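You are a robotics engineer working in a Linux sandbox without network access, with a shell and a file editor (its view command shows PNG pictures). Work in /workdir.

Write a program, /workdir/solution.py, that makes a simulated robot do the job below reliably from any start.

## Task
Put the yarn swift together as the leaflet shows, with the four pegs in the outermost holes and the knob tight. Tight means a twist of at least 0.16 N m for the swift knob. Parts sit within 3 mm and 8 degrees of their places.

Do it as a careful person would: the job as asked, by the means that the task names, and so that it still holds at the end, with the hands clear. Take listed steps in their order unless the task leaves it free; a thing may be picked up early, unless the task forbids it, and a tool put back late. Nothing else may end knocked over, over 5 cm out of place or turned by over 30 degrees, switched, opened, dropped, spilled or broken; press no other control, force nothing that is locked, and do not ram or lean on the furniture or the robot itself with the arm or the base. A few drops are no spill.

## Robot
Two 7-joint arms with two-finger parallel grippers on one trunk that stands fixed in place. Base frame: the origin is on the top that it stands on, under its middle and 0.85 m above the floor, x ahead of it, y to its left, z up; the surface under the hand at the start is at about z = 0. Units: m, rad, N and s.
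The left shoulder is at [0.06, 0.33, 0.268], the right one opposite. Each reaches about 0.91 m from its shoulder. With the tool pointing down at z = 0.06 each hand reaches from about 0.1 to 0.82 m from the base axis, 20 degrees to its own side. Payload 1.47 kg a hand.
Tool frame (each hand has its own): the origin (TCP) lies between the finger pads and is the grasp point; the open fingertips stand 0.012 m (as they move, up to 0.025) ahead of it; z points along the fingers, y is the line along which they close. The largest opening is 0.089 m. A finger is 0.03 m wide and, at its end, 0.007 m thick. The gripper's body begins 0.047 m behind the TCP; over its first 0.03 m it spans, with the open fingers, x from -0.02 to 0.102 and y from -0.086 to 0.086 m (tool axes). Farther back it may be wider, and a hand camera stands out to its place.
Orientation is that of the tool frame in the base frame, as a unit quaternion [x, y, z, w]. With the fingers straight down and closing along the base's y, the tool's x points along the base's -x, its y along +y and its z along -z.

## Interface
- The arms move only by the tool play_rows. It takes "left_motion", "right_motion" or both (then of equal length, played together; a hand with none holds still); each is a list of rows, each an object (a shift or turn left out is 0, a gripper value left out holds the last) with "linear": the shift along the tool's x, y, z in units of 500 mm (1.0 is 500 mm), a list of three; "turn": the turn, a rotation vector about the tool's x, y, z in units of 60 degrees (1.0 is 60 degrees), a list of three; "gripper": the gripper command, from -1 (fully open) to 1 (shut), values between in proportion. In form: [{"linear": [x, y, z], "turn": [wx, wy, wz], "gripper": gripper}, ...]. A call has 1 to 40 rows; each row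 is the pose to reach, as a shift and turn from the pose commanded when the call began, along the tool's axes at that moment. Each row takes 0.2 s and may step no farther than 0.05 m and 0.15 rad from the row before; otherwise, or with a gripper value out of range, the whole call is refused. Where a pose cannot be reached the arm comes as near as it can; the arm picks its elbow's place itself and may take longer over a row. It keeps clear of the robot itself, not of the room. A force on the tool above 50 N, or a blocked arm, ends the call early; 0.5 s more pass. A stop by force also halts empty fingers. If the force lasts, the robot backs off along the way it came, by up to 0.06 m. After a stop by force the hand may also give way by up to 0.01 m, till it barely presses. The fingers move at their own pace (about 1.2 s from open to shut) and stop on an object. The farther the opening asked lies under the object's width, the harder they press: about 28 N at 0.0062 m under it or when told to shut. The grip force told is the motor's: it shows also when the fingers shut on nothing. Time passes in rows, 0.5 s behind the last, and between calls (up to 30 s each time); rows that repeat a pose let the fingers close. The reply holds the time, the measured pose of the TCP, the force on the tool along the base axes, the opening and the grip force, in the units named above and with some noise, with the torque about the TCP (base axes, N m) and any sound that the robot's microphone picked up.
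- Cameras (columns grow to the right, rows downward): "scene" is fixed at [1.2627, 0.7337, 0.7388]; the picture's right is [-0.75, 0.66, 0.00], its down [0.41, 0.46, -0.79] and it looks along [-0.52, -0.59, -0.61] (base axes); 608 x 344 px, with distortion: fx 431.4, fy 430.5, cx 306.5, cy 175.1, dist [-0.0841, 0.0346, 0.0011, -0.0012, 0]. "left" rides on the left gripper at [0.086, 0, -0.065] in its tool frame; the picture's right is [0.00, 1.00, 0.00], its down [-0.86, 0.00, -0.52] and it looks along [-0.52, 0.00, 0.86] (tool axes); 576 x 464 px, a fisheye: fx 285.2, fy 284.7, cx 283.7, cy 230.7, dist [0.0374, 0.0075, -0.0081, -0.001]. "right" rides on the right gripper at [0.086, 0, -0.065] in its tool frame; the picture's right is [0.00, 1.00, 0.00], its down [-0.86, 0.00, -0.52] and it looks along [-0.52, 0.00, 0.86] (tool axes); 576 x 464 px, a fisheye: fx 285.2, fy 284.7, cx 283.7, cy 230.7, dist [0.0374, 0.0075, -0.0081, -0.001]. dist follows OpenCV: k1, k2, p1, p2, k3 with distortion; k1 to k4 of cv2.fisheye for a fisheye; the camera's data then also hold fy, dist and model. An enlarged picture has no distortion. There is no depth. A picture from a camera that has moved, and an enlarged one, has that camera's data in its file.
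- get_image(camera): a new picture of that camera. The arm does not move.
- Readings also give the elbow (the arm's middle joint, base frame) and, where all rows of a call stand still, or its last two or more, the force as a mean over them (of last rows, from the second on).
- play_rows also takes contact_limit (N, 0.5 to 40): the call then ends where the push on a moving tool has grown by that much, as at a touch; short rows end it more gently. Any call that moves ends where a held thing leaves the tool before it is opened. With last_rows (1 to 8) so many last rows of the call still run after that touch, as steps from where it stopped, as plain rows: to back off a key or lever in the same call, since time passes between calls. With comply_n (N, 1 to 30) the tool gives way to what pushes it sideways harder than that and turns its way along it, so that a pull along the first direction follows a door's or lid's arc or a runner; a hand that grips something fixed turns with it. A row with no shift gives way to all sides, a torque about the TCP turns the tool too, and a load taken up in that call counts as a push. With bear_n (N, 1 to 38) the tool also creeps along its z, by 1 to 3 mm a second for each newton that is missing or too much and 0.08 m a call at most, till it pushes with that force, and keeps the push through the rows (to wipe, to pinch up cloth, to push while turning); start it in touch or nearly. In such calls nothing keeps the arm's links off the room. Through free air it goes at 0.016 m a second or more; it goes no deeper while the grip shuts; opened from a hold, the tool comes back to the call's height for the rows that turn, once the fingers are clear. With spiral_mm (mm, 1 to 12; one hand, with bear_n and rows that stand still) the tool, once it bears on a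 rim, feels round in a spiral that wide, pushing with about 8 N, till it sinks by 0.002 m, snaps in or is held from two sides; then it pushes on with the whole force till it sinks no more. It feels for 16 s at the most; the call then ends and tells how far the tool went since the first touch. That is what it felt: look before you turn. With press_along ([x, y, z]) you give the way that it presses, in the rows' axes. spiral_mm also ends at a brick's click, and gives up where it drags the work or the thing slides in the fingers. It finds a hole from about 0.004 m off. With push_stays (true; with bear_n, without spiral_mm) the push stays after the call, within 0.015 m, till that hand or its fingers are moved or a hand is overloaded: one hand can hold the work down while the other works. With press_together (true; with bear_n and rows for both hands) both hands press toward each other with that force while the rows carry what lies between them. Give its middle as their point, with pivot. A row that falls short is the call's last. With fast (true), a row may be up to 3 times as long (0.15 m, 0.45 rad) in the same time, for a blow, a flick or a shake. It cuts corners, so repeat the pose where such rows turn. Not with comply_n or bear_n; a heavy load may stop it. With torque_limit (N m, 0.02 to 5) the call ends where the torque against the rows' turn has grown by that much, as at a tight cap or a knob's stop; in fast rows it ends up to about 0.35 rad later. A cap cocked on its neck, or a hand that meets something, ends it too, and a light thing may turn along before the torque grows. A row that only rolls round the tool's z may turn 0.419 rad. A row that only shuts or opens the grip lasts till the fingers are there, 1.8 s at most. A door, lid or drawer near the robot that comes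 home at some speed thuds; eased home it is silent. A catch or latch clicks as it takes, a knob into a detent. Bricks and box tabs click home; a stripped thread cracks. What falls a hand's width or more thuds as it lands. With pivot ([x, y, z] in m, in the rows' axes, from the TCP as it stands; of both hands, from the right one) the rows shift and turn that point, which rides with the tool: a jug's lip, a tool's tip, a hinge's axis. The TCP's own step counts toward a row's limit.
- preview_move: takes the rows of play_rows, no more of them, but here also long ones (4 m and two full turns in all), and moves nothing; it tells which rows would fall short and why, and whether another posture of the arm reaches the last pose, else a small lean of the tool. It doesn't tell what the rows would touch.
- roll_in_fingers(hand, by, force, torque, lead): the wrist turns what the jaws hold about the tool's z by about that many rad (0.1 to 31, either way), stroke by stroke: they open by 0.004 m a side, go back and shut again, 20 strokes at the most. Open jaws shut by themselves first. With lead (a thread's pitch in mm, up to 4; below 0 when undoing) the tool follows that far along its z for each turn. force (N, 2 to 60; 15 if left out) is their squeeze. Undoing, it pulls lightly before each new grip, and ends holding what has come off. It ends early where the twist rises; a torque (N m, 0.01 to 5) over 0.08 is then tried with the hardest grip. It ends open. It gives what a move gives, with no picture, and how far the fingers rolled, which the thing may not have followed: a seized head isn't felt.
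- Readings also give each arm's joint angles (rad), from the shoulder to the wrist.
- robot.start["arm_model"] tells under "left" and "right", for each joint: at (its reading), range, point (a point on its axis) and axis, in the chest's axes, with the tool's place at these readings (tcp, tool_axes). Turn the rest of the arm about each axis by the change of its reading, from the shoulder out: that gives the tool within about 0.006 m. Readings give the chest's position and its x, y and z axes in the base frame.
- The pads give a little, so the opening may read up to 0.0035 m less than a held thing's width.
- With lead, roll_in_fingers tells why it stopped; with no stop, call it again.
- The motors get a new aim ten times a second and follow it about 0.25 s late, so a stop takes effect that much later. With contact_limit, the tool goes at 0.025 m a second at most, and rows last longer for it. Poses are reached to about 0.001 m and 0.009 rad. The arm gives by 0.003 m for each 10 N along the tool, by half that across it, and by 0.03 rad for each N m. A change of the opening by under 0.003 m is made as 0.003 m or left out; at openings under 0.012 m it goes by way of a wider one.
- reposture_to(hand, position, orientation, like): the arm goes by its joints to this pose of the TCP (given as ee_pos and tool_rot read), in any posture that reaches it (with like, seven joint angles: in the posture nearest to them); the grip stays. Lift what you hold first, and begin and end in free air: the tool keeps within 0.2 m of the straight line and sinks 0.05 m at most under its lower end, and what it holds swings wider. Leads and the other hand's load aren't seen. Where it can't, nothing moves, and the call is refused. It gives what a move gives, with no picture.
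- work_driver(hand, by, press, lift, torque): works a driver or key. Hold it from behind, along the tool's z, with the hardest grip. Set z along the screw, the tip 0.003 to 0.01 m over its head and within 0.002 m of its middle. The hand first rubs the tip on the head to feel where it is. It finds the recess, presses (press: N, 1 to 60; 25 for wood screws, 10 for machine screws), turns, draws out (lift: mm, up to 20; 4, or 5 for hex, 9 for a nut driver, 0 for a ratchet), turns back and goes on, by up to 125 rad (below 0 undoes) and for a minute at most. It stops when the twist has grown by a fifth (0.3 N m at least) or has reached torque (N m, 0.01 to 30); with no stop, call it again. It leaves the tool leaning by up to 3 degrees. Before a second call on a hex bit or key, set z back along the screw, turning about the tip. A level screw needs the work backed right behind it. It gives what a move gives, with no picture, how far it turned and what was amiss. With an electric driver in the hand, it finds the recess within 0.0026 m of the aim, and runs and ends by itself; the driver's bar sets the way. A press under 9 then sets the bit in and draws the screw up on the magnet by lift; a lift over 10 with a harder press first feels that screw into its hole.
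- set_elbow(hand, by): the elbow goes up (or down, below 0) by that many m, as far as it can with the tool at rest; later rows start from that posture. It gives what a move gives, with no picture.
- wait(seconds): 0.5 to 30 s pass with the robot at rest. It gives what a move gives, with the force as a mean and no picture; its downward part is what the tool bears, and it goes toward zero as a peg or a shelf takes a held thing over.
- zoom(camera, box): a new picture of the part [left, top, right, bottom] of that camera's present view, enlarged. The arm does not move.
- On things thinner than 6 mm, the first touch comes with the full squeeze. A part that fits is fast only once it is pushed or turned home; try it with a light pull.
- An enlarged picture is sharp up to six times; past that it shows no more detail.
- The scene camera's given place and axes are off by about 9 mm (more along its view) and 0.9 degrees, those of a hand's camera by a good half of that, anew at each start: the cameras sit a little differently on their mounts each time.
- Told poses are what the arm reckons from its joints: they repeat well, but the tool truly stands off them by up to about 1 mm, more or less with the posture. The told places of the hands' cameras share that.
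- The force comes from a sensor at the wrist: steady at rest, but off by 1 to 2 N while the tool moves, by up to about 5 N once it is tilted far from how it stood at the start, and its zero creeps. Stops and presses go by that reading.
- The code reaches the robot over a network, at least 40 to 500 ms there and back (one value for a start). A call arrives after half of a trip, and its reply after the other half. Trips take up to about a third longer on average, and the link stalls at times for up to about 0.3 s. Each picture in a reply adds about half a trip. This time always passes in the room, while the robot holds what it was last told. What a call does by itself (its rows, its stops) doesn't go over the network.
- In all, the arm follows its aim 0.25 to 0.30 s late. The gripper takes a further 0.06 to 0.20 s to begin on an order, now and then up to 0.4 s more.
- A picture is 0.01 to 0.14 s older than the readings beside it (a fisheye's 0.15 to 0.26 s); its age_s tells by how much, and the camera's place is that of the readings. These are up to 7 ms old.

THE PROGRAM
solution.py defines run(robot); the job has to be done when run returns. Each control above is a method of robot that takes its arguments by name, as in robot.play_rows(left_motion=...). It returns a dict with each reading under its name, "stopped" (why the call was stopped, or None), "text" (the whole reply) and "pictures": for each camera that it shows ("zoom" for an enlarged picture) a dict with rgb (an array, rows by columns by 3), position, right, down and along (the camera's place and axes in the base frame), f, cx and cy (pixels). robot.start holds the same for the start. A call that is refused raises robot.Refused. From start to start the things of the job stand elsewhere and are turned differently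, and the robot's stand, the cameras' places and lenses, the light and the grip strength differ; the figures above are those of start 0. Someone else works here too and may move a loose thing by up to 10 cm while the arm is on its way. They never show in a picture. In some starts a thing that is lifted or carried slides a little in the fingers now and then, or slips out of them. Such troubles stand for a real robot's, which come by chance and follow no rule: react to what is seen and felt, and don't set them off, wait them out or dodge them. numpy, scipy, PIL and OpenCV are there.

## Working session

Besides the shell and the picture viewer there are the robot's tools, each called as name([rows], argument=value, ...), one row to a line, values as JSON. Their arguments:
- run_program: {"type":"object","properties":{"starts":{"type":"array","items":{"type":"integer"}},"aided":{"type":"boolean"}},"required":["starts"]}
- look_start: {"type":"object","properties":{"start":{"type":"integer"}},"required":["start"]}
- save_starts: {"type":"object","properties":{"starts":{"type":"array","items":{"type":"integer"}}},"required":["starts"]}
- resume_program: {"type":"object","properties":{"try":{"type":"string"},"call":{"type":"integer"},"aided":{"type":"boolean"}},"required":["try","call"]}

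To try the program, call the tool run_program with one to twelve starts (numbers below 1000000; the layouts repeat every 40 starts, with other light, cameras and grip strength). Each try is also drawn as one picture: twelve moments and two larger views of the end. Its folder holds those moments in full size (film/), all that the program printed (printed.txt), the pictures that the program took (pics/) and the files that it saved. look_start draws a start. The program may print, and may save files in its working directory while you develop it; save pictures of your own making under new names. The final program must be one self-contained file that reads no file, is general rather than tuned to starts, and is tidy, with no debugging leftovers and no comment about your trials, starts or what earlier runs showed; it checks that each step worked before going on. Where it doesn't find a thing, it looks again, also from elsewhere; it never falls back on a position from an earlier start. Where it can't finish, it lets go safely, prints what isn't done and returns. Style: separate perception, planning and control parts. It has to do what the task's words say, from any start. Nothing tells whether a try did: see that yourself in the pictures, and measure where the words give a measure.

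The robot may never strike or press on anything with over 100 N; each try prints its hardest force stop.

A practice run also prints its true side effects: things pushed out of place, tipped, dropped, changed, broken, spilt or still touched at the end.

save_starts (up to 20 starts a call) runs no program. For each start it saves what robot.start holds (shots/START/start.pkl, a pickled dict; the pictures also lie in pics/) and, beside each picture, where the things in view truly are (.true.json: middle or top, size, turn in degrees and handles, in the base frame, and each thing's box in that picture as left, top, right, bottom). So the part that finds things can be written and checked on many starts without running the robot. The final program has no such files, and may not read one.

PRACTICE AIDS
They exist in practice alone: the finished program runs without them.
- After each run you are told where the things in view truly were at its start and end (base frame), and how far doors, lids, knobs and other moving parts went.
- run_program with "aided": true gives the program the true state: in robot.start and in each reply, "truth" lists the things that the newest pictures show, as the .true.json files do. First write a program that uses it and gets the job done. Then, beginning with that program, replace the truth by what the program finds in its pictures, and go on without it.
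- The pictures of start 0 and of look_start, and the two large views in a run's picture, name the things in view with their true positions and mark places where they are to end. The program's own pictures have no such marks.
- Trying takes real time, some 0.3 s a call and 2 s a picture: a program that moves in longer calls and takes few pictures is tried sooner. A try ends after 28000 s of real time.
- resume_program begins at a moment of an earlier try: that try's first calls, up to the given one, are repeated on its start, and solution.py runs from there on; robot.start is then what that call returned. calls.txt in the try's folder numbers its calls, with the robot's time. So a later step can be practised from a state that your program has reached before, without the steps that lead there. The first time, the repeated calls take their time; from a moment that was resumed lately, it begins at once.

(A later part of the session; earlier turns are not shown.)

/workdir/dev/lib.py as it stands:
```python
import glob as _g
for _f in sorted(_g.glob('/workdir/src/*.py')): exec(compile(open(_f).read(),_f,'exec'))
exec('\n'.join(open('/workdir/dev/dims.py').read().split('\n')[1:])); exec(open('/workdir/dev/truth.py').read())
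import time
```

```bash
cd /workdir && cat src/g_job.py; cat dev/hook.py; cat dev/show.py; cat dev/lg.sh; cat dev/ed.py
```

```text
# ======================================================================================
# Control: taking, fitting and tightening
# ======================================================================================

TIGHT = 0.25                # N m; well over the 0.16 that is asked for


class Fitter:
    """The single steps of the job, each with its checks."""

    def __init__(self, crew):
        self.crew, self.scene, self.planner = crew, crew.scene, crew.planner

    def approach(self, thing, choose):
        """Brings open fingers round the thing, by the grasp that choose() gives, and returns that hand."""
        kind = thing.kind
        for _ in range(4):
            reach = choose()
            if reach is None:
                raise Impossible(f'no hand can get at the {kind.name}')
            if not self.crew.hands[reach.side].calibrated:
                self.crew.working = reach.side
                self.crew.go_and_see(origin(self.scene.board), 0.34)
            hand = self.crew.travel(Reach(reach.side, backed_off(reach.tool, HOVER), reach.posture, reach.cost))
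            hand.grip(approach_opening(kind))
            hand.rest()
            before, found = thing.pose, settle_pose(kind, [self.crew.watch(hand, thing)], thing.pose, 0.003)
            if found.support < GOOD_SUPPORT:
                self.crew.search(thing)
                continue
            thing.pose = found.pose
            grasp = following(reach.tool, kind, before, thing.pose)
            if length(origin(grasp) - origin(reach.tool)) < 0.005 and length(rotation_vector(grasp @ inverse(reach.tool))) < 0.08:
                break
        else:
            raise Trouble(f'the {kind.name} was not seen well enough to take it')
        grasp = self.planner.clear_of_ground(thing, grasp[None])[0]
        hand.line_up(backed_off(grasp, 0.055 if kind is PEG else 0.035), tolerance=0.0006)
        hand.slide(grasp, 0.002, contact_limit=6)
        if length(origin(hand.tool) - origin(grasp)) > 0.003:
            self.planner.shunned[hand.side].append(hand.joints)
            hand.slide(backed_off(grasp, HOVER))
            raise Trouble(f'the fingers met something on their way to the {kind.name}')
        if not self.crew.measure(hand, thing, [0.001, 0.001, 0.001, 0.01, 0.01, min(kind.turn_doubt, 0.05)], hand.near(thing)):
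            hand.slide(backed_off(grasp, HOVER))
            raise Trouble(f'the {kind.name} is not between the fingers')
        return hand

    def take(self, thing, seat):
        """Picks the thing up so that it can be brought to its seat, and returns the hand that holds it."""
        hand = self.approach(thing, lambda: self.planner.pick(thing, seat, self.crew.joints(), self.crew.bias()))
        hand.grip(0.0)
        if abs(hand.opening - thing.kind.width) > 0.003:
            hand.grip(approach_opening(thing.kind))
            hand.slide(backed_off(hand.tool, HOVER))
            raise Trouble(f'the fingers did not close on the {thing.kind.name}')
        hand.thing, hand.hold = thing, pinched(inverse(hand.tool) @ thing.pose)
        foot = self.scene.of(FOOT)[0]
        on_spindle = length(level(origin(thing.pose) - origin(foot.pose))) < 0.01
        threaded = on_spindle * max(foot.pose[2, 3] + SPINDLE_TOP - thing.pose[2, 3], 0)
        hand.move(shifted(hand.tool, (LIFT + threaded) * Z), 0.01)
        hand.rest()
        self.crew.measure_hold(hand)
        return hand

    def sight(self, hand, seat, side_first):
        """Measures the hold and the seat from one place over it, and returns the tool pose that seats the part."""
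        thing, kind = hand.thing, hand.thing.kind
        reach = self.planner.put(thing, seat, hand.side, hand.joints, hand.hold)
        if reach is None:
            raise Trouble(f'the {kind.name} cannot be brought to its place as it is held')
        aside = side_first * (0.07 if kind in ARMS else 0.024 if kind is PEG else 0.0) * axis(reach.tool, 1)
        offsets = np.array([(seat.depth + height) * Z + way * aside for height in (0.014, 0.035) for way in (1, -1)])
        self.crew.travel(self.planner.beside(reach, shifted(reach.tool, offsets), hand.spheres(), [thing]))
        hand.rest()
        self.crew.measure_hold(hand)
        if not self.measure_seat(hand, seat):
            raise Trouble(f'the place for the {kind.name} was not seen')
        return seating_tool(kind, seat, hand.hold, hand.tool)

    def measure_seat(self, hand, seat):
        crew, base = self.crew, seat.base
        if base.kind is FOOT:
            seen = crew.measure(hand, base, [0.002, 0.002, 0.001, 0, 0, 0])
            return seen and (not seat.across or self.measure_cross(hand, seat.across))
        if base.kind in ARMS:
            end = place(base.pose, corners([0.13, -0.025, 0.01], [0.21, 0.025, 0.01]) * np.sign(seat.offset[0]) ** X)
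            return self.measure_cross(hand, base) and crew.measure(hand, base, [0.001, 0.001, 0.001, 0.002, 0.005, 0.005], end)
        return True

    def measure_cross(self, hand, arm):
        """Finds how an arm on the spindle has turned; the other one, if it is in its notch, has turned with it."""
        before = arm.pose
        mates = [other for other in self.scene.of(*ARMS) if other is not arm and length(origin(other.pose) - origin(before)) < 0.005]
        view = self.scene.mask(hand.look(), arm, mates)
        found = max((fit([view], arm.kind.shape, before, [0.0015, 0.0015, 0.001, 0.002, 0.005, turn], axes(before))
                     for turn in (0.02, 0.25)), key=lambda result: result.support)
        if found.support > FAIR_SUPPORT:
            for thing in self.scene.things:
                if thing in (arm, *mates) or (thing.kind is PEG and self.rides(thing, [arm, *mates], before, arm)):
                    thing.pose = found.pose @ inverse(before) @ thing.pose
        return found.support > FAIR_SUPPORT

    def rides(self, peg, arms, before, arm):
        return abs(peg.pose[2, 3] - before[2, 3] - PEG_LENGTH / 2 + TENON - ARM_HEIGHT / 2) < 0.006 and all(
            hand.thing is not peg for hand in self.crew.hands.values())

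    def lower(self, hand, target, limit):
        """Goes down till the tool is at the target or bears on something, and tells how far short it is."""
        free = hand.rest()
        for _ in range(5):
            short = hand.tool[2, 3] - target[2, 3]
            step = limit / 6000
            goal = shifted(hand.tool, -min(short, 40 * step) * Z)
            if short < 0.001:
                break
            hand.slide(goal, step, contact_limit=limit)
            if hand.tool[2, 3] > goal[2, 3] + 0.0007 and (hand.rest() - free)[2] > 0.7 * limit:
                break
        return hand.tool[2, 3] - target[2, 3]

    def feel_in(self, hand, seat, seated, rings):
        """Lowers the held part on to its seat, trying round it where it meets the rim; True once it can be let go."""
        kind = hand.thing.kind
        tip = origin(hand.hold @ pose(-kind.height / 2 * Z))
        across = spin(Z, bearing(axis(seated, 1)) + np.pi / 2)
        tries = [np.zeros(3)] + [across @ spot for radius, count in rings for spot in ring(radius, 0.0, count)]
        for offset in tries:
            above = shifted(seated, offset + (seat.depth + 0.004) * Z)
            hand.line_up(above, tip)
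            short = self.lower(hand, shifted(seated, offset + seat.short * Z), 3.0 if kind is PEG else 7.0) + seat.short
            if short < max(seat.depth / 2, 0.003) if kind is not UPPER_ARM else short < ARM_HEIGHT - 0.005:
                return True
            hand.move(shifted(hand.tool, (above[2, 3] - hand.tool[2, 3]) * Z), 0.005)
            if short < seat.depth - 0.008:
                break
        return False

    def put(self, hand, seat):
        """Sets the held part on its seat, lets go and draws back."""
        thing = hand.thing
        for side_first, rings in ((1, [(0.0016, 2)]), (-1, [(0.0016, 6)]), (1, [(0.0016, 6), (0.003, 10)])):
            seated = self.sight(hand, seat, side_first)
            hand.move(shifted(seated, hand.tool[2, 3] * Z - seated[2, 3] * Z))
            if self.feel_in(hand, seat, seated, rings):
                break
        else:
            raise Trouble(f'the {thing.kind.name} did not go in')
        hand.release()
        thing.pose = pose(origin(seat.pose), axes(seated @ hand.hold))
        hand.move(backed_off(hand.tool, RETREAT), 0.01)
        hand.rest()

    def is_seated(self, hand, thing, seat):
        """Whether a look shows the thing on its seat; it is kept in the scene where it was seen."""
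        spread = {PEG: [0.001, 0.001, 0.002, 0.02, 0.02, 0], KNOB: [0.0007, 0.0007, 0.003, 0.03, 0.03, 0.2],
                  WASHER: [0.0007, 0.0007, 0.004, 0.02, 0.02, 0]}.get(thing.kind, [0.001, 0.001, 0.005, 0.01, 0.01, 0.05])
        seen = self.crew.measure(hand, thing, spread)
        return seen and length(origin(thing.pose) - origin(seat.pose)) < 0.004 and angle_between(axis(thing.pose, 2), Z) < 0.12

    def install(self, thing, seat):
        """Brings the thing to its seat, finding it anew and starting over where a step fails."""
        for _ in range(7):
            lost = False
            try:
                hand = self.crew.holder(thing) or self.take(thing, seat)
                self.put(hand, seat)
                if self.is_seated(hand, thing, seat):
                    return
            except Trouble as trouble:
                print(f'Trying again: {trouble}.')
                lost = isinstance(trouble, Slipped)
            if not self.crew.holder(thing) and length(level(origin(thing.pose) - origin(seat.pose))) < 0.02:
                thing.pose = seat.pose
                if self.is_seated(self.crew.go_and_see(origin(thing.pose), 0.2, without=[thing]), thing, seat):
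                    return
            if lost:
                self.crew.search(thing)
        raise Impossible(f'the {thing.kind.name} could not be put in its place')

    def tighten(self, knob):
        """Screws the knob down till the twist is reached, and checks that it then sits on the washer."""
        foot = self.scene.of(FOOT)[0]
        home = foot.pose[2, 3] + CROSS_BOTTOM + ARM_HEIGHT + WASHER_HEIGHT + KNOB_HEIGHT / 2
        hand = self.approach(knob, lambda: self.planner.screwing_grasp(knob, self.crew.joints(), self.crew.bias()))
        hold = inverse(hand.tool) @ knob.pose
        for _ in range(8):
            stopped = hand.act('roll_in_fingers', hand=hand.side, by=31, force=15, torque=TIGHT, lead=THREAD_LEAD)
            hand.rest()
            knob.pose = pose(origin(hand.tool @ hold))
            self.crew.measure(hand, knob, [0.0015, 0.0015, 0.0015, 0, 0, 0.2])
            if 'torque asked' in (stopped or '') and knob.pose[2, 3] < home + 0.003:
                hand.move(backed_off(hand.tool, RETREAT), 0.01)
                return
            hand.move(pose(origin(knob.pose), spin(Z, bearing(axis(hand.tool, 1)) - np.pi / 2)) @ inverse(holds(KNOB)[0]))
        hand.move(backed_off(hand.tool, RETREAT), 0.01)
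        raise Impossible('the knob did not get tight')


# ======================================================================================
# The job
# ======================================================================================

class Job:
    def __init__(self, robot):
        self.crew = Crew(robot)
        self.fitter = Fitter(self.crew)
        self.scene, self.planner = self.crew.scene, self.crew.planner
        self.left_to_do = ['lower washer', 'lower arm', 'upper arm', 'upper washer', 'knob'] + 4 * ['peg']

    def step(self, thing, seat):
        self.fitter.install(thing, seat)
        if thing.kind is KNOB:
            self.fitter.tighten(thing)
        self.left_to_do.pop(0)

    def clear_the_way(self, foot, angle, things):
        """Moves those of the things to a free place that the cross would cover."""
        for thing in things:
            ahead = self.planner.supposing([t for t in self.scene.things if t.kind not in ARMS] + laid_cross(foot, angle))
            costs = [planner.best_grasps(thing, self.crew.joints(), self.crew.bias(), 1)[1].min(initial=np.inf)
                     for planner in (ahead, self.planner)]
            if costs[0] > costs[1] + 6:
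                side = self.crew.working
                seat = spare_seat(ahead, thing, side, self.crew.hands[side].joints, self.scene.of(*ARMS))
                if seat:
                    self.fitter.install(thing, seat)

    def do(self):
        crew, scene = self.crew, self.scene
        for hand in crew.hands.values():
            hand.calibrate()
        crew.survey()
        (foot,), (knob,), (lower,), (upper,) = (scene.of(kind) for kind in (FOOT, KNOB, *ARMS))
        first, second = sorted(scene.of(WASHER), key=lambda washer: length(origin(washer.pose) - origin(foot.pose)))
        self.step(first, spindle_seat(foot, WASHER, HUB_TOP))
        angle = cross_angle(self.planner, foot, [lower, upper], [second, knob, *scene.of(PEG)], crew.joints(), crew.bias())
        self.clear_the_way(foot, angle, [second, knob])
        self.step(lower, lower_arm_seat(foot, angle))
        self.step(upper, upper_arm_seat(foot, lower))
        self.step(second, spindle_seat(foot, WASHER, CROSS_BOTTOM + ARM_HEIGHT))
        self.step(knob, spindle_seat(foot, KNOB, SPINDLE_TOP - KNOB_SEAT, short=0.0))
        shoulder = self.planner.arms[crew.working].shoulder
        far_first = [sorted(group, key=lambda item: -length(origin(item.pose) - shoulder))
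                     for group in (scene.of(PEG), peg_seats([lower, upper]))]
        for peg, seat in zip(*far_first):
            self.step(peg, seat)

    def withdraw(self):
        """Leaves the hands empty and clear of the work."""
        for hand in self.crew.hands.values():
            if hand.tool[2, 3] < 0.24:
                hand.slide(self.planner.raised(hand.side, hand.tool, hand.joints, 0.26)[0])


def run(robot):
    job = Job(robot)
    try:
        job.do()
    except (Impossible, Trouble) as reason:
        print(f'Stopped, since {reason}. Not done: {", ".join(job.left_to_do)}.')
    job.withdraw()
import pickle, time as _time, traceback, functools
np.set_printoptions(precision=2, suppress=True, linewidth=220)
_LOG = open('log.txt', 'w'); _S = dict(t=0, pic=0, truth=None, depth=0, rec=[], fits=[], t0=_time.time())
def log(*a): print('%5.0f' % _S['t'] + ' ' * (1 + _S['depth']), *a, file=_LOG, flush=True)
def _d(T): return '(%.1f %.1f %.1f)' % tuple(origin(T) * 1000) + ' yaw %.1f tilt %.1f' % (np.degrees(bearing(axis(T, 0))), np.degrees(angle_between(axis(T, 2), Z)))
def _t(T): return '(%.0f %.0f %.0f)' % tuple(origin(T) * 1000) + ' yaw %.0f lean %.0f' % (np.degrees(bearing(axis(T, 1))) - 90, np.degrees(np.arcsin(axis(T, 0)[2])))
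_call = Link.call
def call(self, name, **a):
    _t0 = _time.time()
    try: r = _call(self, name, **a)
    except Exception as e: log('REFUSED', name, e); raise
    _S['t'] = r.get('time', _S['t']); _u = _S.setdefault('use', {}).setdefault(name, [0, 0]); _u[0] += 1; _u[1] += _time.time() - _t0
    if r.get('truth'): _S['truth'] = r['truth']
    if r.get('pictures'): _S['pic'] += 1
    if name in ('play_rows', 'reposture_to', 'roll_in_fingers'):
        h = a.get('hand') or [k for k in a if k.endswith('_motion')][0][:-7]
        extra = ' | '.join(x for x in r['text'].split('\n') if not x.startswith(('left', 'right', 'time', 'chest', 'hardest', 'stops so', 'stopped')))
        if r['stopped'] or extra or 'contact_limit' in a or name != 'play_rows':
            dq = ' dq %.2f' % np.abs(np.array(a['like']) - r[h + '_joint angles']).max() if 'like' in a else ''
            log(' .', name[:4], h[0], r[h + '_ee_pos'], 'F', r[h + '_contact_force'], 'w', r[h + '_width'], dq, (r['stopped'] or '')[:60], extra[:200])
    return r
Link.call = call
_view = Hand.view
def view(self, points=None):
    v = _view(self, points); v.index = _S['pic']; v.tool = self.tool; v.opening = self.opening; return v
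Hand.view = view
_NAMES = {id(k.shape): k.name for k in (FOOT, WASHER, KNOB, PEG, *ARMS)}; _NAMES.update({id(STANDING_PEG): 'speg', id(FELT): 'felt', id(OPEN_FINGERS): 'fingers'})
_TRUE = {'foot': 'swift foot', 'washer': 'nylon washer', 'knob': 'swift knob', 'peg': 'swift peg', 'speg': 'swift peg', LOWER_ARM.name: 'swift arm', UPPER_ARM.name: 'swift arm'}
def _err(name, T):
    t = _S['truth']; t = t['things'] if isinstance(t, dict) else t or []
    c = [np.array(x['centre']) - (0.049 * Z if name == 'foot' else 0) for x in t if x['name'] == _TRUE.get(name)]
    return 'err %s' % (min((origin(T) - p for p in c), key=length) * 1000).round(1) if c else ''
_fit = fit
def fit(views, shape, guess, spread, along=AXES, search=True):
    r = _fit(views, shape, guess, spread, along, search); name = _NAMES.get(id(shape), 'other')
    if name != 'other':
        log(' f%d p%s' % (len(_S['fits']), getattr(views[0], 'index', '?')), name[-10:], 'sup %.2f' % r.support, _d(r.pose), 'd', ((origin(r.pose) - origin(guess)) * 1000).round(1), _err(name, r.pose))
        _S['fits'].append(dict(name=name, guess=guess, spread=spread, along=along, pose=r.pose, support=r.support, views=[
            dict(index=getattr(v, 'index', 0), pose=v.pose, focal=v.focal, centre=v.centre, model=v.model, dist=v.dist, tool=getattr(v, 'tool', None), opening=getattr(v, 'opening', None),
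                 clear=cv2.imencode('.png', v.clear.astype('u1'))[1]) for v in views]))
    return r
def _wrap(cls, name, before=None, after=None):
    f = getattr(cls, name)
    @functools.wraps(f)
    def g(self, *a, **k):
        if before: log(name, before(self, *a, **k))
        _S['depth'] += 1
        try: r = f(self, *a, **k)
        except Exception as e: _S['depth'] -= 1; log(name, '!!', type(e).__name__, e); raise
        _S['depth'] -= 1
        if after: log(name, '->', after(self, r, *a, **k))
        return r
    setattr(cls, name, g)
_R = lambda r: r and '%s %s cost %.1f q %s' % (r.side[0], _t(r.tool), r.cost, r.posture)
_wrap(Fitter, 'install', lambda s, t, seat: '=== %s %s' % (t.kind.name, _d(t.pose)))
_wrap(Fitter, 'tighten', lambda s, t: '===')
_wrap(Crew, 'search', lambda s, t: t.kind.name, lambda s, r, t: _d(t.pose))
_wrap(Planner, 'pick', None, lambda s, r, *a: _R(r))
_wrap(Planner, 'put', None, lambda s, r, *a: _R(r))
_wrap(Planner, 'parking', None, lambda s, r, *a: _R(r))
_wrap(Planner, 'route', None, lambda s, r, tool, q, goal, *a: 'cost %.1f %s to %s' % (r.cost, 'z %.2f/%.2f' % (r.rise[2, 3], r.over.tool[2, 3]) if r.over else 'straight', _t(goal.tool)))
_wrap(Crew, 'measure_hold', None, lambda s, r, h: '%s hold %s pitch %.1f' % (r, origin(h.hold) * 1000, np.degrees(np.arcsin(axis(h.hold, 2)[0]))))
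_wrap(Hand, 'line_up', None, lambda s, r, target, point=np.zeros(3), **k: (origin(s.tool @ pose(point)) - origin(target @ pose(point))) * 1000)
_wrap(Fitter, 'lower', None, lambda s, r, *a: 'short %.1f' % (r * 1000))
_wrap(Fitter, 'is_seated', None, lambda s, r, h, t, seat: '%s %s' % (r, (origin(t.pose) - origin(seat.pose)) * 1000))
_run = run
def run(robot):
    try: _run(robot)
    except Exception: log(traceback.format_exc()); print(traceback.format_exc()[-600:])
    finally:
        pickle.dump(_S['fits'], open('fits.pkl', 'wb')); log('END real %.0f s, %d pictures' % (_time.time() - _S['t0'], _S['pic']), {k: (v[0], round(v[1])) for k, v in _S['use'].items()}, 'cpu %.0f' % _time.process_time())
# usage: show.py run-glob f1 f2 ... : draws those fits on their pictures -> m1.png
exec(open('/workdir/dev/lib.py').read())
import sys,glob
SH={k.name:k.shape for k in (FOOT,WASHER,KNOB,PEG,*ARMS)}; SH.update(speg=STANDING_PEG,felt=FELT,fingers=OPEN_FINGERS)
def load_run(g):
    d=sorted(glob.glob('/workdir/runs/*'+g))[-1]; return d,pickle.load(open(d+'/fits.pkl','rb'))
def view_of(d,v):
    fs=[f for f in sorted(glob.glob(d+'/pics/*.png')) if not f.split('/')[-1].startswith('000')]
    p=load_pic(fs[v['index']-1][:-4]); w=View(p); w.pose=v['pose']; w.clear=cv2.imdecode(v['clear'],0).astype('f4'); w.tool=v['tool']; w.opening=v['opening']; return w
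def paint(w,shape,T,label,size=400,crop=True):
    import copy as _c; w2=_c.copy(w); w2.rgb=w.rgb.copy(); im0=w2.rgb
    S=3; im=cv2.resize((w.rgb*(0.55+0.45*w.clear[...,None])).astype('u1'),None,fx=S,fy=S,interpolation=cv2.INTER_CUBIC)
    p,n=outline(w,shape,T)[:2]
    if len(p):
        s=w.project(place(T,p)); g,t=find_edges(w,shape,s,n,3)
        for a,gi,ti in zip(s,g,t): cv2.circle(im,tuple(((a+.5)*S-.5).round().astype(int)),4,(0,255,0) if abs(gi)<1.3 and ti>.4 else (255,0,0),-1)
    im=cv2.resize(im,(size,size),interpolation=cv2.INTER_AREA); cv2.putText(im,label,(3,14),0,.5,(255,0,255),1); return im
if __name__=='__main__':
    d,F=load_run(sys.argv[1]); ids=list(map(int,sys.argv[2:]))
    sheet([paint(view_of(d,F[i]['views'][0]),SH[F[i]['name']],F[i]['pose'],'f%d %.2f'%(i,F[i]['support']),int(1400/min(4,max(len(ids),2)))) for i in ids],min(4,len(ids)))
# usage: lg.sh [run-glob] ; prints the log of the newest matching run
d=$(ls -d /workdir/runs/*${1}* | tail -1); echo $d; cut -c1-${W:-170} $d/log.txt
def edit(p,*pairs):
    p='/workdir/'+p; s=open(p).read()
    for a,b in pairs:
        assert s.count(a)==1,(p,a,s.count(a)); s=s.replace(a,b)
    open(p,'w').write(s)
def swap(p,start,end,new):
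    p='/workdir/'+p; s=open(p).read(); assert s.count(start)==1,(start,s.count(start)); a=s.index(start); b=s.index(end,a+1) if end else len(s)
    open(p,'w').write(s[:a]+new+s[b:])
```

```bash
cd /workdir && sed -n 290,312p src/e_plan.py; cat dev/build.py; cat dev/lib.py | head -60; ls runs; python3 dev/show.py 017_start0 35 36 37 38
```

```text
        cost, postures = cost.copy(), np.zeros((len(tools), 7))
        live = np.flatnonzero(np.isfinite(cost))
        if len(live):
            q, strain = self.postures(side, tools[live])
            cost[live] += strain
            live, q = live[np.isfinite(strain)], q[np.isfinite(strain)]
        for stop in stops[::-1] if len(live) else ():
            postures[live], change = self.postures(side, stop[live], q)
            cost[live] += np.where(change < 0.9, change, np.inf)
        return cost + 0.25 * np.abs(postures - now).max(1), postures

    def grasp_paths(self, tools):
        return np.stack([backed_off(tools, d) for d in np.linspace(0, HOVER, 5)] + [shifted(tools, LIFT * Z)], 1)

    def clear_of_ground(self, thing, tools):
        """The tool poses, raised as far as needed for the fingers to close over what the thing lies on."""
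        spheres = hand_spheres(approach_opening(thing.kind), thing.kind.width)
        under = [s for s in self.scene.solids([thing]) if s.pose[2, 3] + s.half[2] < thing.pose[2, 3] - thing.kind.height / 3]
        depth = gaps(self.scene.ground() + under, place(tools, spheres[:, :3]), spheres[:, 3]).min(0)
        return shifted(tools, np.clip(0.0008 - depth, 0, 0.02)[:, None] * Z)

    def grasps(self, thing, side, now, ways=None, without=()):
        """Tool poses that take the thing, with their costs and postures; a row for each way to hold it."""
import glob,sys
s=''.join(open(f).read() for f in sorted(glob.glob('/workdir/src/*.py')))
if 'final' not in sys.argv:
    s+='\n'+open('/workdir/dev/hook.py').read()
    for a in sys.argv[1:]: s+='\n'+open(a).read()
open('/workdir/solution.py','w').write(s); compile(s,'solution.py','exec'); print(len(s.split('\n')),'lines')
import glob as _g
for _f in sorted(_g.glob('/workdir/src/*.py')): exec(compile(open(_f).read(),_f,'exec'))
exec('\n'.join(open('/workdir/dev/dims.py').read().split('\n')[1:])); exec(open('/workdir/dev/truth.py').read())
import time
003_start0
004_start0
005_start0
006_start0
007_start0
008_start0
009_start0
010_start0
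011_start0
012_start0
013_start0
014_start0
015_start17
015_start20
015_start5
016_start0
017_start0
017_start3
```

View /workdir/m1.png

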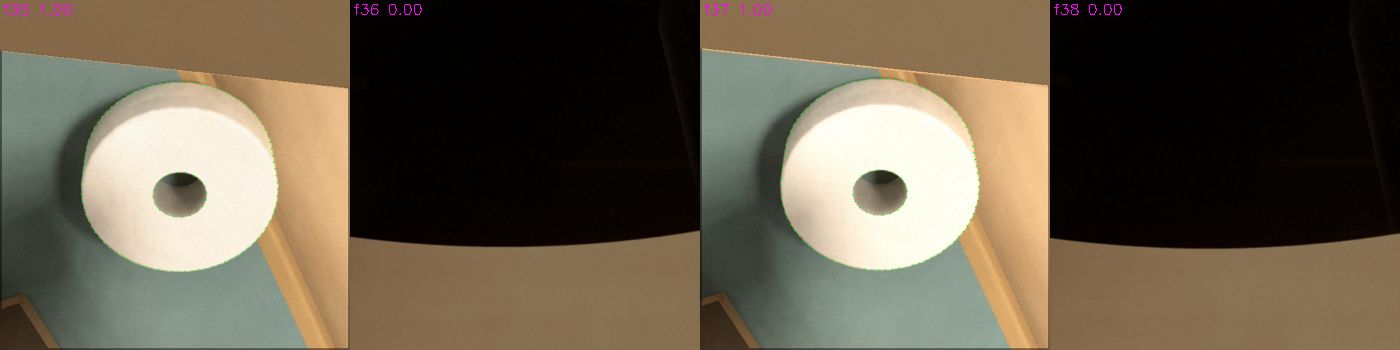

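```bash
cd /workdir && python3 dev/show.py 017_start3 82 83 84 86 92 104 105 106; W=150 sh dev/lg.sh 017_start3 | sed -n '/=== washer/,/=== arm with the notch down/p' | head -90
```

```text
   23  install === washer (266.4 -147.2 13.0) yaw 0.0 tilt 0.0
   23   pick -> l (264 -146 36) yaw -202 lean -15 cost 5.9 q [ 0.76  0.52  0.38  1.72 -0.02  1.13  0.73]
   23   route -> cost 0.9 z 0.23/0.17 to (280 -153 104) yaw -202 lean -15
   28    . repo l [0.2801, -0.1529, 0.1703] F [0.3, -0.3, 0.0] w 0.0887  dq 0.01  
   32    f81 p33 washer sup 1.00 (266.1 -147.4 13.3) yaw 0.0 tilt 0.0 d [-0.2 -0.2  0.2] err [-0.9 -0.4 -0.7]
   35   line_up -> [-0.5  -0.23 -0.17]
   39    . play l [0.264, -0.146, 0.0369] F [-0.1, -0.4, 0.1] w 0.0471   
   39    f82 p34 washer sup 0.98 (266.2 -147.4 13.8) yaw -0.0 tilt 0.6 d [ 0.  -0.1  0.5] err [-0.8 -0.4 -0.2]
   43     f83 p35 washer sup 0.91 (265.2 -147.6 42.9) yaw 157.8 tilt 0.4 d [-0.3 -0.6 -0.1] err [-0.8 -0.6 -0.1]
   43   measure_hold -> True hold [ 8.48  0.72 21.85] pitch -15.6
   43   put -> l (324 -239 83) yaw -165 lean -16 cost 2.4 q [0.77 0.69 0.4  1.33 0.02 1.21 1.35]
   43   route -> cost 0.9 z 0.17/0.17 to (324 -239 150) yaw -165 lean -16
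   46    . repo l [0.3238, -0.2388, 0.1703] F [0.0, -0.7, -0.1] w 0.0335  dq 0.01  
   48     f84 p36 washer sup 0.52 (324.4 -239.4 124.3) yaw -165.0 tilt 3.5 d [-2.  -0.9 -2.2] err [-2.6 -1.4 -2.7]
   48   measure_hold -> False hold [ 8.48  0.72 21.85] pitch -15.6
   48    f85 p37 foot sup 0.94 (327.3 -238.6 8.5) yaw 0.0 tilt 0.0 d [1.  0.3 0.2] err [ 0.3 -0.6 -0.5]
   50   line_up -> [ 0.01 -0.13 -0.03]
   56     . play l [0.3249, -0.2387, 0.1221] F [0.1, -0.1, 0.3] w 0.0335  stopped in row 19 (left hand): the force on the tool changed 
   59     . play l [0.3252, -0.2387, 0.1223] F [-0.1, 0.0, 0.3] w 0.0335  stopped in row 5 (left hand): the force on the tool changed  
   62     . play l [0.3252, -0.2388, 0.1223] F [-0.1, -0.1, 0.3] w 0.0335  stopped in row 5 (left hand): the force on the tool changed  
   64     . play l [0.3252, -0.2388, 0.1223] F [0.0, 0.1, 0.5] w 0.0335  stopped in row 6 (left hand): the force on the tool changed  
   67     . play l [0.3252, -0.2389, 0.1223] F [-0.2, -0.1, 0.5] w 0.0335  stopped in row 5 (left hand): the force on the tool changed  
   68   lower -> short 39.2
   70   put -> l (325 -238 83) yaw -165 lean -16 cost 2.3 q [0.77 0.69 0.4  1.33 0.01 1.22 1.35]
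   70   route -> cost 1.0 z 0.17/0.17 to (325 -238 150) yaw -165 lean -16
   72    . repo l [0.3245, -0.2383, 0.1697] F [-0.2, -0.1, 0.1] w 0.0335  dq 0.02  
   74     f86 p38 washer sup 0.53 (325.0 -239.6 125.0) yaw -165.0 tilt 3.6 d [-2.5 -1.  -2.4] err [-3.  -1.6 -3. ]
   74   measure_hold -> False hold [ 8.48  0.72 21.85] pitch -15.6
   74    f87 p39 foot sup 0.95 (327.1 -238.6 8.6) yaw 0.0 tilt 0.0 d [-0.1 -0.   0.1] err [ 0.1 -0.6 -0.4]
   82   line_up -> [-0.79 -0.26 -0.18]
   92     . play l [0.3245, -0.2391, 0.0926] F [0.2, -0.1, 0.2] w 0.0335   
   94     . play l [0.3244, -0.2388, 0.0836] F [0.1, -0.1, 0.3] w 0.0335   
   94   lower -> short 0.1
   99     f88 p40 washer sup 1.00 (326.7 -239.0 58.4) yaw -165.0 tilt 0.6 d [-0.5 -0.5 -0.2] err [-0.3 -1.  -0.6]
   99   is_seated -> True [-0.46 -0.46 -0.24]
   99  install === arm with the notch up (188.4 -235.6 18.9) yaw 134.9 tilt 0.0
   99   pick -> l (188 -236 34) yaw -225 lean 0 cost 11.3 q [ 0.87  0.57  0.57  1.72 -0.37  0.95  0.79]
   99   route -> cost 0.9 z 0.17/0.17 to (188 -236 104) yaw -225 lean 0
  119    . repo l [0.1883, -0.2355, 0.1694] F [0.0, 0.1, 0.3] w 0.0418  dq 0.02  
  122    f89 p41 e notch up sup 1.00 (188.6 -235.1 18.3) yaw 134.8 tilt 0.0 d [ 0.3  0.5 -0.6] err [-1.4 -0.1 -0.7]
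  128   line_up -> [-0.22  0.04 -0.17]
  133    . play l [0.1885, -0.2347, 0.0337] F [0.1, -0.1, 0.6] w 0.0418   
  133    f90 p42 e notch up sup 1.00 (188.7 -235.2 18.8) yaw 134.8 tilt 0.1 d [ 0.1 -0.1  0.5] err [-1.3 -0.2 -0.2]
  137     f91 p43 e notch up sup 1.00 (187.9 -235.1 48.5) yaw 134.5 tilt 0.1 d [-0.6 -0.7 -0.3] err [-1.1 -0.1 -0.5]
  137   measure_hold -> True hold [ 0.21  0.95 15.6 ] pitch -0.1
  137   put -> l (328 -238 91) yaw -248 lean -0 cost 2.1 q [ 0.83  0.65  0.42  1.4  -0.27  1.15  0.1 ]
  137   route -> cost 1.1 z 0.21/0.21 to (263 -265 169) yaw -248 lean -0
  140    . repo l [0.2632, -0.2645, 0.2104] F [-0.2, 0.2, -1.1] w 0.0301  dq 0.01  
  142     f92 p44 e notch up sup 0.44 (260.9 -261.1 153.4) yaw 112.3 tilt 0.6 d [-1.4  4.4  0.5] err [-3.1  3.9  0.4]
  142   measure_hold -> False hold [ 0.21  0.95 15.6 ] pitch -0.1
  142    f93 p45 foot sup 0.94 (326.7 -238.8 8.6) yaw 0.0 tilt 0.0 d [-0.5 -0.2 -0.1] err [-0.3 -0.8 -0.4]
  147   line_up -> [-0.05  0.17  0.25]
  157     . play l [0.3273, -0.2375, 0.0902] F [0.3, -0.3, -1.0] w 0.0301   
  157   lower -> short -0.5
  161     f94 p46 e notch up sup 0.93 (327.0 -238.6 73.4) yaw 112.8 tilt 0.2 d [ 0.4  0.2 -0.1] err [-1.   0.4 -0.6]
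  161   is_seated -> True [ 0.38  0.18 -0.11]
  161  install === arm with the notch down (288.3 -418.2 18.9) yaw 134.9 tilt 0.0
  204  install === washer (580.6 -388.2 11.0) yaw 2.0 tilt 29.5
  204   pick -> r (589 -380 31) yaw 51 lean 7 cost 5.5 q [-0.57  0.55  0.6   1.76 -0.41  1.09  2.45]
  204   route -> cost 0.5 z 0.16/0.10 to (598 -376 101) yaw 51 lean 7
  210    . repo r [0.5984, -0.3751, 0.1005] F [0.0, -0.1, -0.3] w 0.0375  dq 0.03  
  213    f103 p54 washer sup 1.00 (580.7 -386.8 12.2) yaw 2.1 tilt 29.4 d [0.1 1.5 1.2] err [-0.3  1.2 -0.8]
  214   line_up -> [-0.2  -0.11  0.2 ]
  218    . play r [0.5892, -0.3784, 0.032] F [-0.4, 0.0, -0.2] w 0.0468   
  218    f104 p55 washer sup 0.90 (581.0 -386.8 12.9) yaw 2.1 tilt 29.4 d [ 0.3 -0.   0.7] err [ 0.   1.2 -0.1]
  223     f105 p56 washer sup 0.31 (577.9 -390.2 36.7) yaw 53.3 tilt 36.0 d [-3.1 -3.3 -6.4] err [-3.1 -2.2 -6.3]
  223   measure_hold -> False hold [ 9.38  0.   21.19] pitch -22.1
  223   put -> r (327 -239 114) yaw -240 lean -22 cost 3.4 q [ 0.85 -0.6  -0.76  2.69 -0.03  1.03  1.28]
  223   route -> cost 0.9 z 0.17/0.17 to (327 -239 151) yaw -240 lean -22
  228    . repo r [0.327, -0.238, 0.1697] F [-0.5, 0.2, 0.0] w 0.0335  dq 0.01  
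  230     f106 p57 washer sup 0.77 (325.7 -238.8 127.6) yaw 120.0 tilt 0.8 d [-2.   1.2 -0.8] err [-1.3  1.2 -0.4]
  230   measure_hold -> True hold [ 7.75  1.15 22.69] pitch -21.3
  230    f107 p58 foot sup 0.92 (327.0 -238.8 8.7) yaw 0.0 tilt 0.0 d [-0.7  0.4 -0.8] err [ 0.  -0.8 -0.3]
  238   line_up -> [-0.13  0.6  -0.64]
  242     . play r [0.3288, -0.2384, 0.135] F [-0.5, 0.4, 0.0] w 0.0335  stopped in row 7 (right hand): the force on the tool changed 
  244     . play r [0.3291, -0.2384, 0.1352] F [-0.4, 0.2, 0.2] w 0.0335  stopped in row 4 (right hand): the force on the tool changed 
  246     . play r [0.329, -0.2384, 0.1351] F [-0.6, 0.0, -0.1] w 0.0335  stopped in row 4 (right hand): the force on the tool changed 
  249     . play r [0.3292, -0.2385, 0.1352] F [-0.2, -0.3, 0.2] w 0.0335  stopped in row 4 (right hand): the force on the tool changed 
  252     . play r [0.3289, -0.2385, 0.1351] F [-0.6, 0.2, -0.1] w 0.0335  stopped in row 4 (right hand): the force on the tool changed 
  253   lower -> short 21.0
  258   line_up -> [ 0.02 -0.09 -0.34]
  261     . play r [0.3293, -0.2407, 0.1353] F [-0.6, -0.1, 0.5] w 0.0335  stopped in row 8 (right hand): the force on the tool changed 
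  263     . play r [0.3298, -0.2406, 0.1353] F [-0.3, 0.1, 0.2] w 0.0335  stopped in row 4 (right hand): the force on the tool changed 
  266     . play r [0.3293, -0.2407, 0.1353] F [-0.6, 0.0, 0.3] w 0.0335  stopped in row 4 (right hand): the force on the tool changed 
  268     . play r [0.33, -0.2407, 0.1354] F [-0.3, 0.0, -0.2] w 0.0335  stopped in row 4 (right hand): the force on the tool changed 
  271     . play r [0.3295, -0.2408, 0.1352] F [-0.2, 0.0, 0.2] w 0.0335  stopped in row 4 (right hand): the force on the tool changed 
  272   lower -> short 21.1
  274   line_up -> [-0.04  0.29  0.47]
  280     . play r [0.3278, -0.2376, 0.1141] F [-0.3, 0.0, 0.0] w 0.0335   
  280   lower -> short -0.0
```

View /workdir/m1.png

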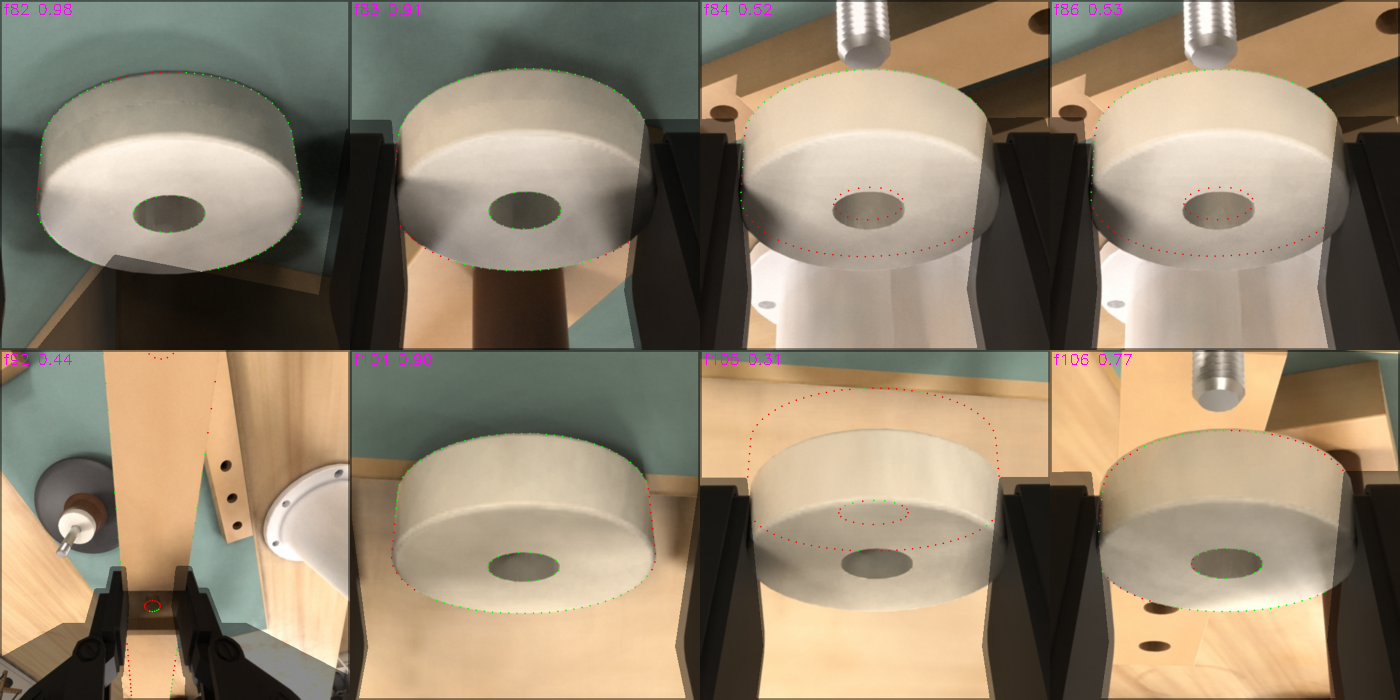

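```bash
cd /workdir; cat dev/dims.py | head -60; cat dev/scene_truth.py; cat /tmp/t7.py
```

```text
exec(open('/workdir/src/a_base.py').read()); exec(open('/workdir/src/b_kit.py').read()); exec(open('/workdir/src/c_fit.py').read())
import pickle
from PIL import Image
np.set_printoptions(precision=2,suppress=True,linewidth=200)
def draw(view,shape,T,crop=True,size=400):
    S=3; im=cv2.resize(view.rgb.astype('u1'),None,fx=S,fy=S,interpolation=cv2.INTER_CUBIC)
    p,n=outline(view,shape,T); s=view.project(place(T,p)); g,t=find_edges(view,shape,s,n,3)
    for a,gi,ti in zip(s,g,t): cv2.circle(im,tuple(((a+.5)*S-.5).round().astype(int)),3,(0,255,0) if abs(gi)<1 and ti>.4 else (255,0,0),-1)
    if crop and len(s):
        c=(s.min(0)+s.max(0))/2*S; h=(np.ptp(s,axis=0).max()/2+15)*S; im=cv2.getRectSubPix(im,(int(2*h),int(2*h)),tuple(c))
    return cv2.resize(im,(size,size),interpolation=cv2.INTER_AREA)
def sheet(ims,cols=4,name='m1.png'):
    ims=ims+[0*ims[0]]*(-len(ims)%cols); Image.fromarray(np.vstack([np.hstack(ims[i:i+cols]) for i in range(0,len(ims),cols)])).save('/workdir/'+name)
def fit_dims(make,x0,sig,cases,reaches=(10,8,6,4,3,3,3,3)):
    """make(x,k)->(shape,T) for case k; linearised via nearest point on the perturbed outline."""
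    x=np.array(x0,float); sig=np.array(sig,float)
    for reach in reaches:
        A=[np.diag(1/sig)];b=[(x0-x)/sig];res=[]
        for k,v in enumerate(cases):
            sh,T=make(x,k); p,n=outline(v,sh,T); s=v.project(place(T,p)); g,t=find_edges(v,sh,s,n,reach); J=[]
            for j in range(len(x)):
                h=sig[j]*0.02; x2=x.copy(); x2[j]+=h; sh2,T2=make(x2,k); p2,n2=outline(v,sh2,T2); s2=v.project(place(T2,p2))
                i=length(s[:,None]-s2).argmin(1); d=dot(s2[i]-s,unit(n+n2[i])); J.append(np.where(length(s2[i]-s)<4,d/h,0))
            r=np.sqrt(t/(1+(g/(0.25*reach))**2)**1.5)*2; A.append(np.array(J).T*r[:,None]); b.append(g*r); res.append(np.median(np.abs(g[t>.4])))
        A=np.concatenate(A);b=np.concatenate(b); C=np.linalg.inv(A.T@A); x=x+C@A.T@b
    return x,np.sqrt(np.diag(C)),np.array(res)
D=pickle.load(open('/workdir/runs/014_start0/data.pkl','rb')); C0=np.load('/workdir/dev/corr0.npy')
def toolT(r,h): return pose(r[h+'_ee_pos'],Rotation.from_quat(r[h+'_tool_rot']).as_matrix())
import json
def load_pic(path):
    c=json.load(open(path+'.json')); c['rgb']=np.array(Image.open(path+'.png').convert('RGB')); return c
def vec(C): return np.r_[origin(C)*1000,np.degrees(Rotation.from_matrix(axes(C)).as_rotvec())]
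def corr(x): x=np.array(x,float); return pose(x[:3]/1000,spin(np.radians(x[3:6])))
exec(open('/workdir/dev/lib.py').read())
def truth_scene(s):
    p,yaw=board_of(s); sc=Scene(pose(p,spin(Z,yaw))); sc.things.append(Thing(FOOT,pose(foot_of(s))))
    for x in things_of(s):
        k={'nylon washer':WASHER,'swift peg':PEG,'swift knob':KNOB}.get(x['name']) or (LOWER_ARM if x['tilt']<90 else UPPER_ARM)
        c=np.array(x['centre']); R=spin(Z,np.radians(x['yaw']))
        if 5<x['tilt']<90:
            g=unit(np.array([sc.off_board(c+.001*v)-sc.off_board(c) for v in AXES])); R=spin(np.cross(Z,g),np.radians(x['tilt']))
        if k is PEG: c[2]=.0705
        if k is KNOB and x['tilt']<5: c[2]=sc.ground_height(c)+.0115
        sc.things.append(Thing(k,pose(c,R)))
    sc.racks=racks_under([t for t in sc.things if t.kind is PEG],sc.board); return sc
exec(open('/workdir/dev/scene_truth.py').read())
import sys
for s in map(int,sys.argv[1:]):
    st=start_of(s); sc=truth_scene(s); P=Planner(st,sc); J={h:np.array(st[h+'_joint angles']) for h in SIDES}; bias={'left':0,'right':3} if s not in B else {'left':3,'right':0}
    foot=sc.things[0]; of=lambda k:[t for t in sc.things if t.kind is k]; arms=of(LOWER_ARM)+of(UPPER_ARM); W=sorted(of(WASHER),key=lambda t:length(origin(t.pose)-origin(foot.pose)))
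    t0=time.time(); a=cross_angle(P,foot,arms,W[1:]+of(KNOB)+of(PEG),J,bias); print(s,'angle',np.degrees(a),time.time()-t0)
    def do(t,g):
        t0=time.time(); r=P.pick(t,g,J,bias)
        if r is None: print(t.kind.name,origin(t.pose),'NONE'); t.pose=g.pose; return
        hold=inverse(r.tool)@t.pose; p=P.put(t,g,r.side,r.posture,hold)
        d=lambda T:'yaw %4.0f tilt %3.0f'%(np.degrees(bearing(-axis(T,0))),np.degrees(np.arcsin(axis(T,0)[2])))
        print('%-8s'%t.kind.name[-8:],origin(t.pose)[:2],r.side,'%.1f'%r.cost,d(r.tool),r.posture,'->',p and (d(p.tool),'%.1f'%p.cost),'%.1fs'%(time.time()-t0)); t.pose=g.pose
    do(W[0],spindle_seat(foot,WASHER,HUB_TOP)); do(arms[0],lower_arm_seat(foot,a)); do(arms[1],upper_arm_seat(foot,arms[0]))
    do(W[1],spindle_seat(foot,WASHER,.075)); do(of(KNOB)[0],spindle_seat(foot,KNOB,SPINDLE_TOP-KNOB_SEAT))
    G=peg_seats(arms); S=P.arms['left'].shoulder
    for t,g in zip(sorted(of(PEG),key=lambda t:length(origin(t.pose)-S)),sorted(G,key=lambda g:length(origin(g.pose)-S))): do(t,g)
```

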